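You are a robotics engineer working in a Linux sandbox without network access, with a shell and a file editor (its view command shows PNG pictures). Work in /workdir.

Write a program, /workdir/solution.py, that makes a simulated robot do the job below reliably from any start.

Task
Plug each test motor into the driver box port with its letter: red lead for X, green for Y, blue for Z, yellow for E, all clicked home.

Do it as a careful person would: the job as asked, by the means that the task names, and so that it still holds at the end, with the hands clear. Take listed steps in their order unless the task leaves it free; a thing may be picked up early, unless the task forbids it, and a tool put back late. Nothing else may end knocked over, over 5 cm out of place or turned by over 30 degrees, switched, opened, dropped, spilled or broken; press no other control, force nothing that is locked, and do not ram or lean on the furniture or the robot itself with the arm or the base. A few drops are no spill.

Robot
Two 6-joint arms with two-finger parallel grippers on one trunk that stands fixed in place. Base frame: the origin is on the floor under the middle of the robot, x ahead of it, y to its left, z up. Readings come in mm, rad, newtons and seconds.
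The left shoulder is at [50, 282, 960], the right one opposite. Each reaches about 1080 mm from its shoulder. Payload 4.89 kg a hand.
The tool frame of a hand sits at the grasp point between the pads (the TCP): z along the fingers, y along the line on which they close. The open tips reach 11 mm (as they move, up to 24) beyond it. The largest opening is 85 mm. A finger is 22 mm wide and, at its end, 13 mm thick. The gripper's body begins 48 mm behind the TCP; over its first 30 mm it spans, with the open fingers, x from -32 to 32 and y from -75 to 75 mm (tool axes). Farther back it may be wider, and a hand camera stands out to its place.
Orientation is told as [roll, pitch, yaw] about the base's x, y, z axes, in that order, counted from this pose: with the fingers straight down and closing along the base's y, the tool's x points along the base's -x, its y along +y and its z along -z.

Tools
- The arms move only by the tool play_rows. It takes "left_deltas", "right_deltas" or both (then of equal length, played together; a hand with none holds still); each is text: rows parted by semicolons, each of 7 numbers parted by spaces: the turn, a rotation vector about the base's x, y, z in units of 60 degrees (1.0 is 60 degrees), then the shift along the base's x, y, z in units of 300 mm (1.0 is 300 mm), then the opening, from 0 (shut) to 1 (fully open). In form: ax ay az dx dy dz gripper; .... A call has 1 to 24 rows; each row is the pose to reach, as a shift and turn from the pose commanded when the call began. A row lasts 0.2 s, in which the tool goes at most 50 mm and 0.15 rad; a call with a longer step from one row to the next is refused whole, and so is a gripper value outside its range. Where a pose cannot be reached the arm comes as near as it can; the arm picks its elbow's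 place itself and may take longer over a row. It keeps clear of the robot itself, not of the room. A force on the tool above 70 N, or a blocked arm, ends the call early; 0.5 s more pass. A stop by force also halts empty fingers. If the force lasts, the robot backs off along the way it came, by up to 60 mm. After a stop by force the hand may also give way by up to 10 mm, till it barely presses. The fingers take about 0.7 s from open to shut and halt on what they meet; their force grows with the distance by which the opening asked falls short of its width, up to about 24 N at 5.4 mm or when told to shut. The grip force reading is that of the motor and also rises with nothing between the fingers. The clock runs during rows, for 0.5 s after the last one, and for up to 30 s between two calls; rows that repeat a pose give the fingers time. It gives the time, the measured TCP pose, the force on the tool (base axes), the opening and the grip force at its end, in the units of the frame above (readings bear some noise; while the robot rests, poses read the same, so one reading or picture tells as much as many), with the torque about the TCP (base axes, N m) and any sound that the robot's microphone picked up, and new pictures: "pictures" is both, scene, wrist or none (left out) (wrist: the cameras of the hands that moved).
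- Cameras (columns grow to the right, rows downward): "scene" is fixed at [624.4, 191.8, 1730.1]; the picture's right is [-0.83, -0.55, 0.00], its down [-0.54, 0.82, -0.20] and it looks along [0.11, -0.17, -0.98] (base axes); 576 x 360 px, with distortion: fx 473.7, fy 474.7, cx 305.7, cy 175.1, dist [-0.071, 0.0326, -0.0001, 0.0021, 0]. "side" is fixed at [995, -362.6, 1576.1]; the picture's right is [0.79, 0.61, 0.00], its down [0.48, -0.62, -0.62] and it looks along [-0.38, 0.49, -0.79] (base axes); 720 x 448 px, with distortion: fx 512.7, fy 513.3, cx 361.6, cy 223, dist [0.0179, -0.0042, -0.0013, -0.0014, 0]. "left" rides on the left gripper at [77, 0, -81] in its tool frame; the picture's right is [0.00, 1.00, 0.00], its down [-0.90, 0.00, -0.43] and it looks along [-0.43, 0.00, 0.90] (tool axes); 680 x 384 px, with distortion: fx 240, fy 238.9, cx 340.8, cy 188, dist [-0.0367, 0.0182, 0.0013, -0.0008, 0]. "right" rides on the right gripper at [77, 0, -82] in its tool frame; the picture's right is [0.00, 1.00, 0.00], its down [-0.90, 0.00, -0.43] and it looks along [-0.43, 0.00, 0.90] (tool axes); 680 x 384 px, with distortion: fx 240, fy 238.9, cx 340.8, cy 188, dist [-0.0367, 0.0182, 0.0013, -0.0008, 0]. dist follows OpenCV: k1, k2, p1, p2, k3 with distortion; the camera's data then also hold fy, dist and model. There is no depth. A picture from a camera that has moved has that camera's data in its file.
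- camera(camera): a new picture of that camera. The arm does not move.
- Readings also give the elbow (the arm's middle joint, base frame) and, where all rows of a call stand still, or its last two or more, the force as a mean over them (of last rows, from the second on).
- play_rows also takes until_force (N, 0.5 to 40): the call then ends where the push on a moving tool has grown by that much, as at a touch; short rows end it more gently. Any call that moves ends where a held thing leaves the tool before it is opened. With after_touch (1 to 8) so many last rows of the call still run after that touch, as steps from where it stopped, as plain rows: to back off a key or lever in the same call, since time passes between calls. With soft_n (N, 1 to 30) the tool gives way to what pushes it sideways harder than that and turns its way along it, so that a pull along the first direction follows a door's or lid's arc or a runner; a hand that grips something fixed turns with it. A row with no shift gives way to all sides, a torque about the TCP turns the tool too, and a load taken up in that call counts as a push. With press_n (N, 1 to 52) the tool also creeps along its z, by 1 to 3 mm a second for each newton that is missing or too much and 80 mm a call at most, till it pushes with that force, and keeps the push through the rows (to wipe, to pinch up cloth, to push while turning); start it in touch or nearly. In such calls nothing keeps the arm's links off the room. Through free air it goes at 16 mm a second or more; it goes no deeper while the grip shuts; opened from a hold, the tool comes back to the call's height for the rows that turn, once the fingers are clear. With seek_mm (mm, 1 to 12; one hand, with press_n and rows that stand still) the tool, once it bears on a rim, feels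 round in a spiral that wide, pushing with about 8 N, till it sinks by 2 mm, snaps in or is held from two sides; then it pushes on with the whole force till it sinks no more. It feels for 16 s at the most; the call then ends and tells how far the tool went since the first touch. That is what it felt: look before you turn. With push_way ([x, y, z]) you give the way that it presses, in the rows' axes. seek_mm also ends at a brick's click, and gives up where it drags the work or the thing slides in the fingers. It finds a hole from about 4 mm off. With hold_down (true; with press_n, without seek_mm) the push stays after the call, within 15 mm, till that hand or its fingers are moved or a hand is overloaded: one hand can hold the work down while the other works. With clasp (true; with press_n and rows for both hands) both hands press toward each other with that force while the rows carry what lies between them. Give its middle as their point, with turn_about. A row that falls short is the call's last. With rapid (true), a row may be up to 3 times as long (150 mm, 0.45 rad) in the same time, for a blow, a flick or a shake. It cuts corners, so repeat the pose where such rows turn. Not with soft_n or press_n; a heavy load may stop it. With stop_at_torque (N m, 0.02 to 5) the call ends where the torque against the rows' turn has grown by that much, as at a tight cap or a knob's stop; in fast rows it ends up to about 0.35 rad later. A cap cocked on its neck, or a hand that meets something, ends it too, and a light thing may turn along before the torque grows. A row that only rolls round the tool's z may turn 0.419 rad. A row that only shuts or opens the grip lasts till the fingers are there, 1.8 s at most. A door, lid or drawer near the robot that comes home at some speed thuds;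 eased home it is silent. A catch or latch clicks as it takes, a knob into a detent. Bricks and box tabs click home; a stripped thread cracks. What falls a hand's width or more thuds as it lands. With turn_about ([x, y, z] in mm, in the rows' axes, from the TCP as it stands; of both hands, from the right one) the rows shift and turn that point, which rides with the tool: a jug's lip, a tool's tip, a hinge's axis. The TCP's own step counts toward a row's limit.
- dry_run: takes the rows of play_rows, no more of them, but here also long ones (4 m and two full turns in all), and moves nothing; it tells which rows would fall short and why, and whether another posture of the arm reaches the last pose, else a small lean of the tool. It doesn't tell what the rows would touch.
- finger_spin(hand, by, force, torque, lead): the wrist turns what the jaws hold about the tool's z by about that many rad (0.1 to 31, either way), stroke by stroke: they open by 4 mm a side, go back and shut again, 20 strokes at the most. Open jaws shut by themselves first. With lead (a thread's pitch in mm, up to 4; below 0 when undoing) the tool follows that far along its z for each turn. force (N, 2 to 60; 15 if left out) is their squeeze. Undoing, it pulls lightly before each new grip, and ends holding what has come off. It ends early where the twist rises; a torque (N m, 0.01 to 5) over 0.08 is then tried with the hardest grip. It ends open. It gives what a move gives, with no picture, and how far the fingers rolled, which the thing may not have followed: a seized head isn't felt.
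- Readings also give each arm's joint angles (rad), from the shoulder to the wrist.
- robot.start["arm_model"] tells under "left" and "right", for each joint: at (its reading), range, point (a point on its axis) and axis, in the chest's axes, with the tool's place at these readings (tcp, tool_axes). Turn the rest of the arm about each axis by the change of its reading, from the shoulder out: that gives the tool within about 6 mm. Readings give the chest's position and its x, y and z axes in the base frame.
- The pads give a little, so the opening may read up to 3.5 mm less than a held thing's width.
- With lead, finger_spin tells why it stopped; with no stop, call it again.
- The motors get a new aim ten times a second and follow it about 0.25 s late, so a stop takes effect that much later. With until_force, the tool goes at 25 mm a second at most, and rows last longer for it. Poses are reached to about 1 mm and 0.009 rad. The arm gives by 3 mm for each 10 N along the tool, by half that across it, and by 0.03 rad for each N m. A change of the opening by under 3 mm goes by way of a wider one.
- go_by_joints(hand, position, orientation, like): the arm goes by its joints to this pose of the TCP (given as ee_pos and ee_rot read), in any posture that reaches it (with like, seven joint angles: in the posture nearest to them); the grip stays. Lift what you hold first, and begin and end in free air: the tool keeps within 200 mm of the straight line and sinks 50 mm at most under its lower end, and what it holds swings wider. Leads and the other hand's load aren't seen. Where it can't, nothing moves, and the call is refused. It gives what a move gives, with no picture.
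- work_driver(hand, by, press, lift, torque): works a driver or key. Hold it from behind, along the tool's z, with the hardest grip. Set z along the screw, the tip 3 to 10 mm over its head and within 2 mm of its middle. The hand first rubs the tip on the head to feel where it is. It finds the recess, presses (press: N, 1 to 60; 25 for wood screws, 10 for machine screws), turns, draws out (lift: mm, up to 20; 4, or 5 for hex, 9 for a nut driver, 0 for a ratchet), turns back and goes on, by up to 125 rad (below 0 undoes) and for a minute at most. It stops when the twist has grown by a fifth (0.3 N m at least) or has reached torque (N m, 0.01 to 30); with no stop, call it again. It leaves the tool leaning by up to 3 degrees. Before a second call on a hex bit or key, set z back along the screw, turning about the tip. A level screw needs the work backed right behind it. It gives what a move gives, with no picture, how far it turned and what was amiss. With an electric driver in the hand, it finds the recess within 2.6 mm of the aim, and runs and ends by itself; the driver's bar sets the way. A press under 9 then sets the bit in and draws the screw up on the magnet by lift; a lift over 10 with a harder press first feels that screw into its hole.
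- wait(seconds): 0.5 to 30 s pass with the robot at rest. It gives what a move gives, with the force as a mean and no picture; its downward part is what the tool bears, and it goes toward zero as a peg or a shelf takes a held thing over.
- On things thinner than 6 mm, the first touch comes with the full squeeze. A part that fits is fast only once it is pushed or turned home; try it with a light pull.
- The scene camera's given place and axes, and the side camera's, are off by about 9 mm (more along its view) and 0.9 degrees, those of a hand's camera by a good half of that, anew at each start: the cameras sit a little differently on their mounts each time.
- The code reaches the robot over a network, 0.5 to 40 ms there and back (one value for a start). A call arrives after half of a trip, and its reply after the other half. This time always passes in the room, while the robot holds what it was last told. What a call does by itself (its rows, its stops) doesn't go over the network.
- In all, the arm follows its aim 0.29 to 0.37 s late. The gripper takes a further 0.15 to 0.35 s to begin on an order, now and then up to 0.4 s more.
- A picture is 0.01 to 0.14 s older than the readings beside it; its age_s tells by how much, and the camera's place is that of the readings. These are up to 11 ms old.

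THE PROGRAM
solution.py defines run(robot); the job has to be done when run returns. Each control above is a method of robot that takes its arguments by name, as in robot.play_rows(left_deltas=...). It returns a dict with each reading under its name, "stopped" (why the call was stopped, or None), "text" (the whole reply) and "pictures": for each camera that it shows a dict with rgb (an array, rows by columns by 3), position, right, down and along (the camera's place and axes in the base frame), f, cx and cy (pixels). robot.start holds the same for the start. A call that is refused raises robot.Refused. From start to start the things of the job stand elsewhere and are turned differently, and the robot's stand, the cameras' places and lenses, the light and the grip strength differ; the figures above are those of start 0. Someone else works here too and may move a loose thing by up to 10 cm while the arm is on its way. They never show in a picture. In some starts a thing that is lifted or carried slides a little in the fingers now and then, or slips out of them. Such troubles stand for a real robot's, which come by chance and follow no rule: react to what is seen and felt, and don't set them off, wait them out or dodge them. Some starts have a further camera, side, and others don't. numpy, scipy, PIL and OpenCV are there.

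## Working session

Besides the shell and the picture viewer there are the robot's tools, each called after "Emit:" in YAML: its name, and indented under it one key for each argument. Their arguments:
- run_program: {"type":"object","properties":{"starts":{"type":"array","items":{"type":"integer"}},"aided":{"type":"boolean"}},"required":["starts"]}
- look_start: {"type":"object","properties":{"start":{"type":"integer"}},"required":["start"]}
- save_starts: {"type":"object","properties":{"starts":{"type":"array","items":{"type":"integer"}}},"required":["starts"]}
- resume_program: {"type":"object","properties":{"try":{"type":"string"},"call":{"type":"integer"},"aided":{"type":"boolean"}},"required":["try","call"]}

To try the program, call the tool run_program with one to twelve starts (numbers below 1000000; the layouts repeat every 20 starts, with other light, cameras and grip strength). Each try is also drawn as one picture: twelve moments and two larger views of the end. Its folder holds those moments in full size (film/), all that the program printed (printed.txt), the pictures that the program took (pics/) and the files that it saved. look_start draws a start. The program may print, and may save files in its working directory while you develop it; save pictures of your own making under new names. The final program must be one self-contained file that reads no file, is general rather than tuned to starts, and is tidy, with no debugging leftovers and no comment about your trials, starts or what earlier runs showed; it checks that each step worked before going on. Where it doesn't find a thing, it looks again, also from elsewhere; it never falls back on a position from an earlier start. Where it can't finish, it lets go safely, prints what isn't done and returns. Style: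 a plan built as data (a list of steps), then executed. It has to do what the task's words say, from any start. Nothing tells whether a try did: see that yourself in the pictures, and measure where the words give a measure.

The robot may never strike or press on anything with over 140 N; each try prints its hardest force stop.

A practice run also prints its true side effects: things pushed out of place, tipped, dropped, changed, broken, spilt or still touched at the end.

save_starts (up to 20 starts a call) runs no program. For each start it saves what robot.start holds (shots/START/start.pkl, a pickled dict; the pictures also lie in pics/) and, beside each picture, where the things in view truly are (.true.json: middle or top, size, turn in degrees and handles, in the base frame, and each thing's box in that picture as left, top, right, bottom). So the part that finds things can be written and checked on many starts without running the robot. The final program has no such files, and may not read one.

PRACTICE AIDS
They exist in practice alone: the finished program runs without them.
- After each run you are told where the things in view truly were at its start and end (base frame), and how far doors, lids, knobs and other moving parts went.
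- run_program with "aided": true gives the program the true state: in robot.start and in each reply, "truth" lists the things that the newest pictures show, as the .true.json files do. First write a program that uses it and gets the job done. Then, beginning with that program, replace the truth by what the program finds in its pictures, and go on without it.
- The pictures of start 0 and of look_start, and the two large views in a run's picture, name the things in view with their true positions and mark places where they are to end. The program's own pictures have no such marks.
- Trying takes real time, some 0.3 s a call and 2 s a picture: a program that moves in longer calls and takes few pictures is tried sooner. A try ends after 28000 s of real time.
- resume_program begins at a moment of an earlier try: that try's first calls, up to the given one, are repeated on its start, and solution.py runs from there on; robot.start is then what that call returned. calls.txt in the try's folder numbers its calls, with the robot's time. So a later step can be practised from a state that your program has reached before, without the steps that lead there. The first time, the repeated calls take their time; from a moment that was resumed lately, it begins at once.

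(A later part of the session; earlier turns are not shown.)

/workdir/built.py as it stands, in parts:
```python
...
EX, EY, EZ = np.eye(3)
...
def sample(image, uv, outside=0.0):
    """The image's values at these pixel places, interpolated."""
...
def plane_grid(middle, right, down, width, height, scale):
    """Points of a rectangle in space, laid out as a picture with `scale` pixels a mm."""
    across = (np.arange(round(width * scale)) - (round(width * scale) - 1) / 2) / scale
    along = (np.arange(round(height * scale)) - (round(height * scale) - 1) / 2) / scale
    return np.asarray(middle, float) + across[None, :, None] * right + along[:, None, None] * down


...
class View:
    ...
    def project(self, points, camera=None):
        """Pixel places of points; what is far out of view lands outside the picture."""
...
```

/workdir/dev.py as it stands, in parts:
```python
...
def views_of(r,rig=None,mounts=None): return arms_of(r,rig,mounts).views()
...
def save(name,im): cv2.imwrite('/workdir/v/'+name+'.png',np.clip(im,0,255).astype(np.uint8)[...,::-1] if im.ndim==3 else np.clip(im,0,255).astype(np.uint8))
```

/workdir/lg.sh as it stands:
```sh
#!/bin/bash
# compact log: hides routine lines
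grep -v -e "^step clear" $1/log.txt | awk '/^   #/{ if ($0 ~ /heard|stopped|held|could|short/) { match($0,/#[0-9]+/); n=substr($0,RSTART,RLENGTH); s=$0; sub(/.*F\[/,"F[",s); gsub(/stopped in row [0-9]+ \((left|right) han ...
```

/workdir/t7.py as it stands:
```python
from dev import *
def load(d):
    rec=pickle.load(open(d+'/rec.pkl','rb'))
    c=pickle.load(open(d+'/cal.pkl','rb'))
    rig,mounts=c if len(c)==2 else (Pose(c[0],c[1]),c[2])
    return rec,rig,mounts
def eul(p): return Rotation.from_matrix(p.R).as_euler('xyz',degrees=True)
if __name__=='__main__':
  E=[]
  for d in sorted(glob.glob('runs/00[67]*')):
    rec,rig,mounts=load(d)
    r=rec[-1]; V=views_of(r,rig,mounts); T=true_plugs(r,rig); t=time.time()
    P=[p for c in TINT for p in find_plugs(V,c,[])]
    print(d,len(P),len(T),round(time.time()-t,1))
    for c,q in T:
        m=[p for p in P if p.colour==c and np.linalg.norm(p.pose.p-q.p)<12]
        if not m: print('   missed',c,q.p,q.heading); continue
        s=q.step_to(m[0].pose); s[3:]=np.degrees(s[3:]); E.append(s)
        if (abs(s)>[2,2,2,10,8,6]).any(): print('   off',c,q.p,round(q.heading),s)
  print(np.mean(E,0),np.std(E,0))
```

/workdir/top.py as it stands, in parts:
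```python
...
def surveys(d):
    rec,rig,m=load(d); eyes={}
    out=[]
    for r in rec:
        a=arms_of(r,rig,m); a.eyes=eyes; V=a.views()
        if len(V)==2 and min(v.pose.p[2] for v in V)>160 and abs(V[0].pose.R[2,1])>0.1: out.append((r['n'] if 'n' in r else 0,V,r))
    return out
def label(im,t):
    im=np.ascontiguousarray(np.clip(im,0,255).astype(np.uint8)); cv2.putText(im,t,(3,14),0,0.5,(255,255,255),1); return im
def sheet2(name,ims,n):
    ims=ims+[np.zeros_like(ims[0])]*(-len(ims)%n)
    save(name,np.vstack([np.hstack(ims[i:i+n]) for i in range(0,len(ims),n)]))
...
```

```bash
cd /workdir && python - <<'EOF'
import os,sys; os.chdir('/workdir'); sys.path.insert(0,'.')
from top import *
V=surveys('runs/009_start76')[0][1]
g=plane_grid([-75,-5,4],-EY,-EX,260,150,2.5)
save('a',np.hstack([sample(v.rgb,v.project(g)) for v in V]))
EOF
cd runs; ../lg.sh 009_start67 | grep -v -e "in hand" -e "^ aim" -e "^ pushed" | cut -c1-190 | head -24; grep -n "70 N\|above\|blocked" 009_start67/log.txt | cut -c1-250
```

```text
survey [] r(-15.5 317.4 5.1|80 -0 -1) r(-69.9 -51.3 6.3|-88 3 3) g(-61.8 -288.3 6.0|-83 -2 -1) g(-118.2 79.8 6.9|96 2 0) b(-109.1 -110.3 6.5|-83 -1 1) b(-156.4 258.9 6.5|99 -1 1) y(14.0 -289
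step plug port E
 closer yellow (14.0 -289.3 9.6|-78 -5 -1) -> (14.1 -288.4 9.7|-79 -0 -0) true (14.0 -289.9 8.1|-79 -11 -0) 1.00 0.83
 sides ('right', '(13.8 -286.9 7.5|-79 -12 0)', 27.0, 1.53, None)
   #13 F[ 1.   0.4 -0.8] o0.0  the held thing left the tool; the commanded pose is now the measured one 
survey [] r(-15.5 317.2 4.9|80 -1 -1) r(-70.1 -51.4 6.1|-89 3 3) g(-61.7 -289.0 5.1|-83 -1 -1) g(-118.3 79.8 6.7|96 2 -0) b(-109.2 -110.4 5.7|-83 0 -0) b(-156.5 258.8 6.5|99 -2 1) y(8.9 -289
 closer yellow (8.9 -289.8 12.8|-86 -6 -1) -> (10.1 -289.0 13.0|-86 1 -0) true (9.9 -290.0 10.4|-93 -21 0) 1.00 0.92
 sides ('right', '(10.0 -287.5 10.8|-86 -12 0)', 27.0, 0.99, None)
survey [] r(-15.6 316.8 5.2|79 -1 -0) r(-70.1 -51.4 6.6|-88 2 2) g(-61.9 -288.1 6.1|-83 -1 -1) g(-118.2 79.6 7.1|95 3 -0) b(-109.2 -110.2 6.8|-83 -0 1) b(-156.4 258.3 6.7|99 -1 2) y(10.0 -28
 closer yellow (10.0 -289.8 12.0|-84 -5 -1) -> (9.5 -290.0 11.7|-78 -3 0) true (11.6 -290.9 9.7|-88 -17 0) 1.00 1.00
 ends ('right', '(9.5 -290.0 15.0|12 -7 0)', 32.0, 2.22, None)
survey [] r(-15.4 317.4 4.8|79 -0 0) r(-69.8 -51.6 5.7|-89 3 2) g(-61.6 -289.0 5.3|-84 -1 -1) g(-118.1 79.7 6.6|96 3 -0) b(-109.1 -110.4 6.4|-83 2 1) b(-156.4 259.0 6.3|99 -1 2) y(12.3 -291.
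 cable ('left', '(-50.3 -118.2 0.5|-79 0 0)', 18.0, 5.31, '(-86.8 68.3 5.5|-79 0 0)')
   #36 F[ 0.4 -0.2  1.1] o18.4 {'until_force': 2.0} TOUCH 
   #39 F[-0.2 -0.3  0.7] o0.1  the held thing left the tool; the commanded pose is now the measured one 
survey [] r(-15.4 317.3 4.8|80 -2 -0) r(-69.8 -51.4 6.2|-91 2 2) g(-61.8 -288.3 6.1|-83 -1 -1) g(-118.3 79.6 7.0|96 3 -0) b(-109.2 -110.2 6.9|-83 0 0) b(-156.5 258.5 6.9|99 -1 2) y(11.8 -290
 cable ('left', '(-53.2 -96.5 0.5|-83 0 0)', 18.0, 5.93, '(-77.0 112.2 5.5|-83 0 0)')
   #46 F[ 1.1 -1.1  0.4] o18.1 {'until_force': 2.0} TOUCH 
   #49 F[ 1.8 -5.7 -0.9] o3.4  the force on the tool passed its limit at 93 N (the readings are from after the  ['stops so far: 1, the hardest at 93 N']
survey [] r(-15.6 316.7 5.5|79 -0 -0) r(-69.5 -51.4 6.3|-90 2 1) g(-61.6 -288.7 5.4|-84 -1 -1) g(-118.3 79.6 7.1|96 2 -0) b(-109.1 -110.3 6.4|-83 2 -0) b(-156.3 258.7 6.5|99 -2 1) y(11.6 -29
 cable ('left', '(-42.7 -133.8 0.5|-73 0 0)', 18.0, 6.16, '(-92.0 28.9 5.5|-73 0 0)')
   #56 F[-0.2  0.1  0.8] o18.3 {'until_force': 2.0} TOUCH ['stops so far: 1, the hardest at 93 N']
   #59 F[ 2.4 -4.1 -0.5] o3.2  the force on the tool passed its limit at 80 N (the readings are from after the  ['stops so far: 2, the hardest at 93 N']
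survey [] r(-15.6 317.3 4.9|80 -1 -0) r(-70.4 -51.1 6.7|-88 3 2) g(-61.9 -288.2 6.0|-83 -1 -1) g(-118.4 79.8 7.1|96 2 -0) b(-109.3 -110.1 6.7|-83 2 1) b(-156.6 258.6 6.9|99 -1 2) y(11.1 -290
```

View /workdir/v/a.png

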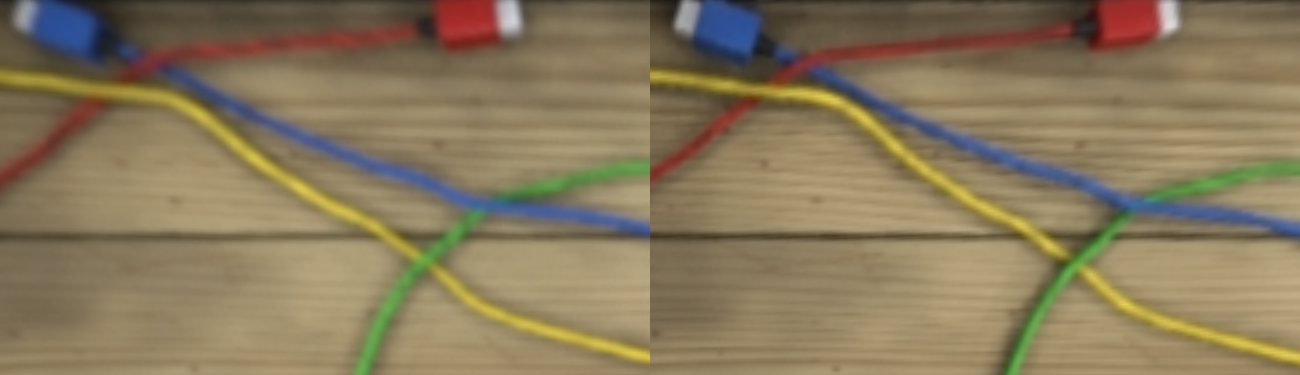

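```bash
cd /workdir && python - <<'EOF'
import os,sys; os.chdir('/workdir'); sys.path.insert(0,'.')
from top import *
rec,rig,m=load('runs/009_start67')
ims=[]
for r in rec:
    for v in views_of(r,rig,m):
        if v.hand=='right' and r['n'] in (2,3,5,8,9,12,17,18,25,26) :
            c=v.project(np.array([5,-265,5.])); s=130; z=3
            o=np.round(c-s/2)
            im=cv2.warpAffine(v.rgb,np.array([[z,0,-o[0]*z],[0,z,-o[1]*z]],float),(s*z,s*z),flags=cv2.INTER_CUBIC)
            ims.append(label(im,str(r['n'])))
print([r['n'] for r in rec[:14]])
sheet2('a',ims[:8],4)
EOF
```

```text
[1, 2, 3, 4, 5, 6, 8, 12, 16, 18, 24, 26, 32, 34]
```

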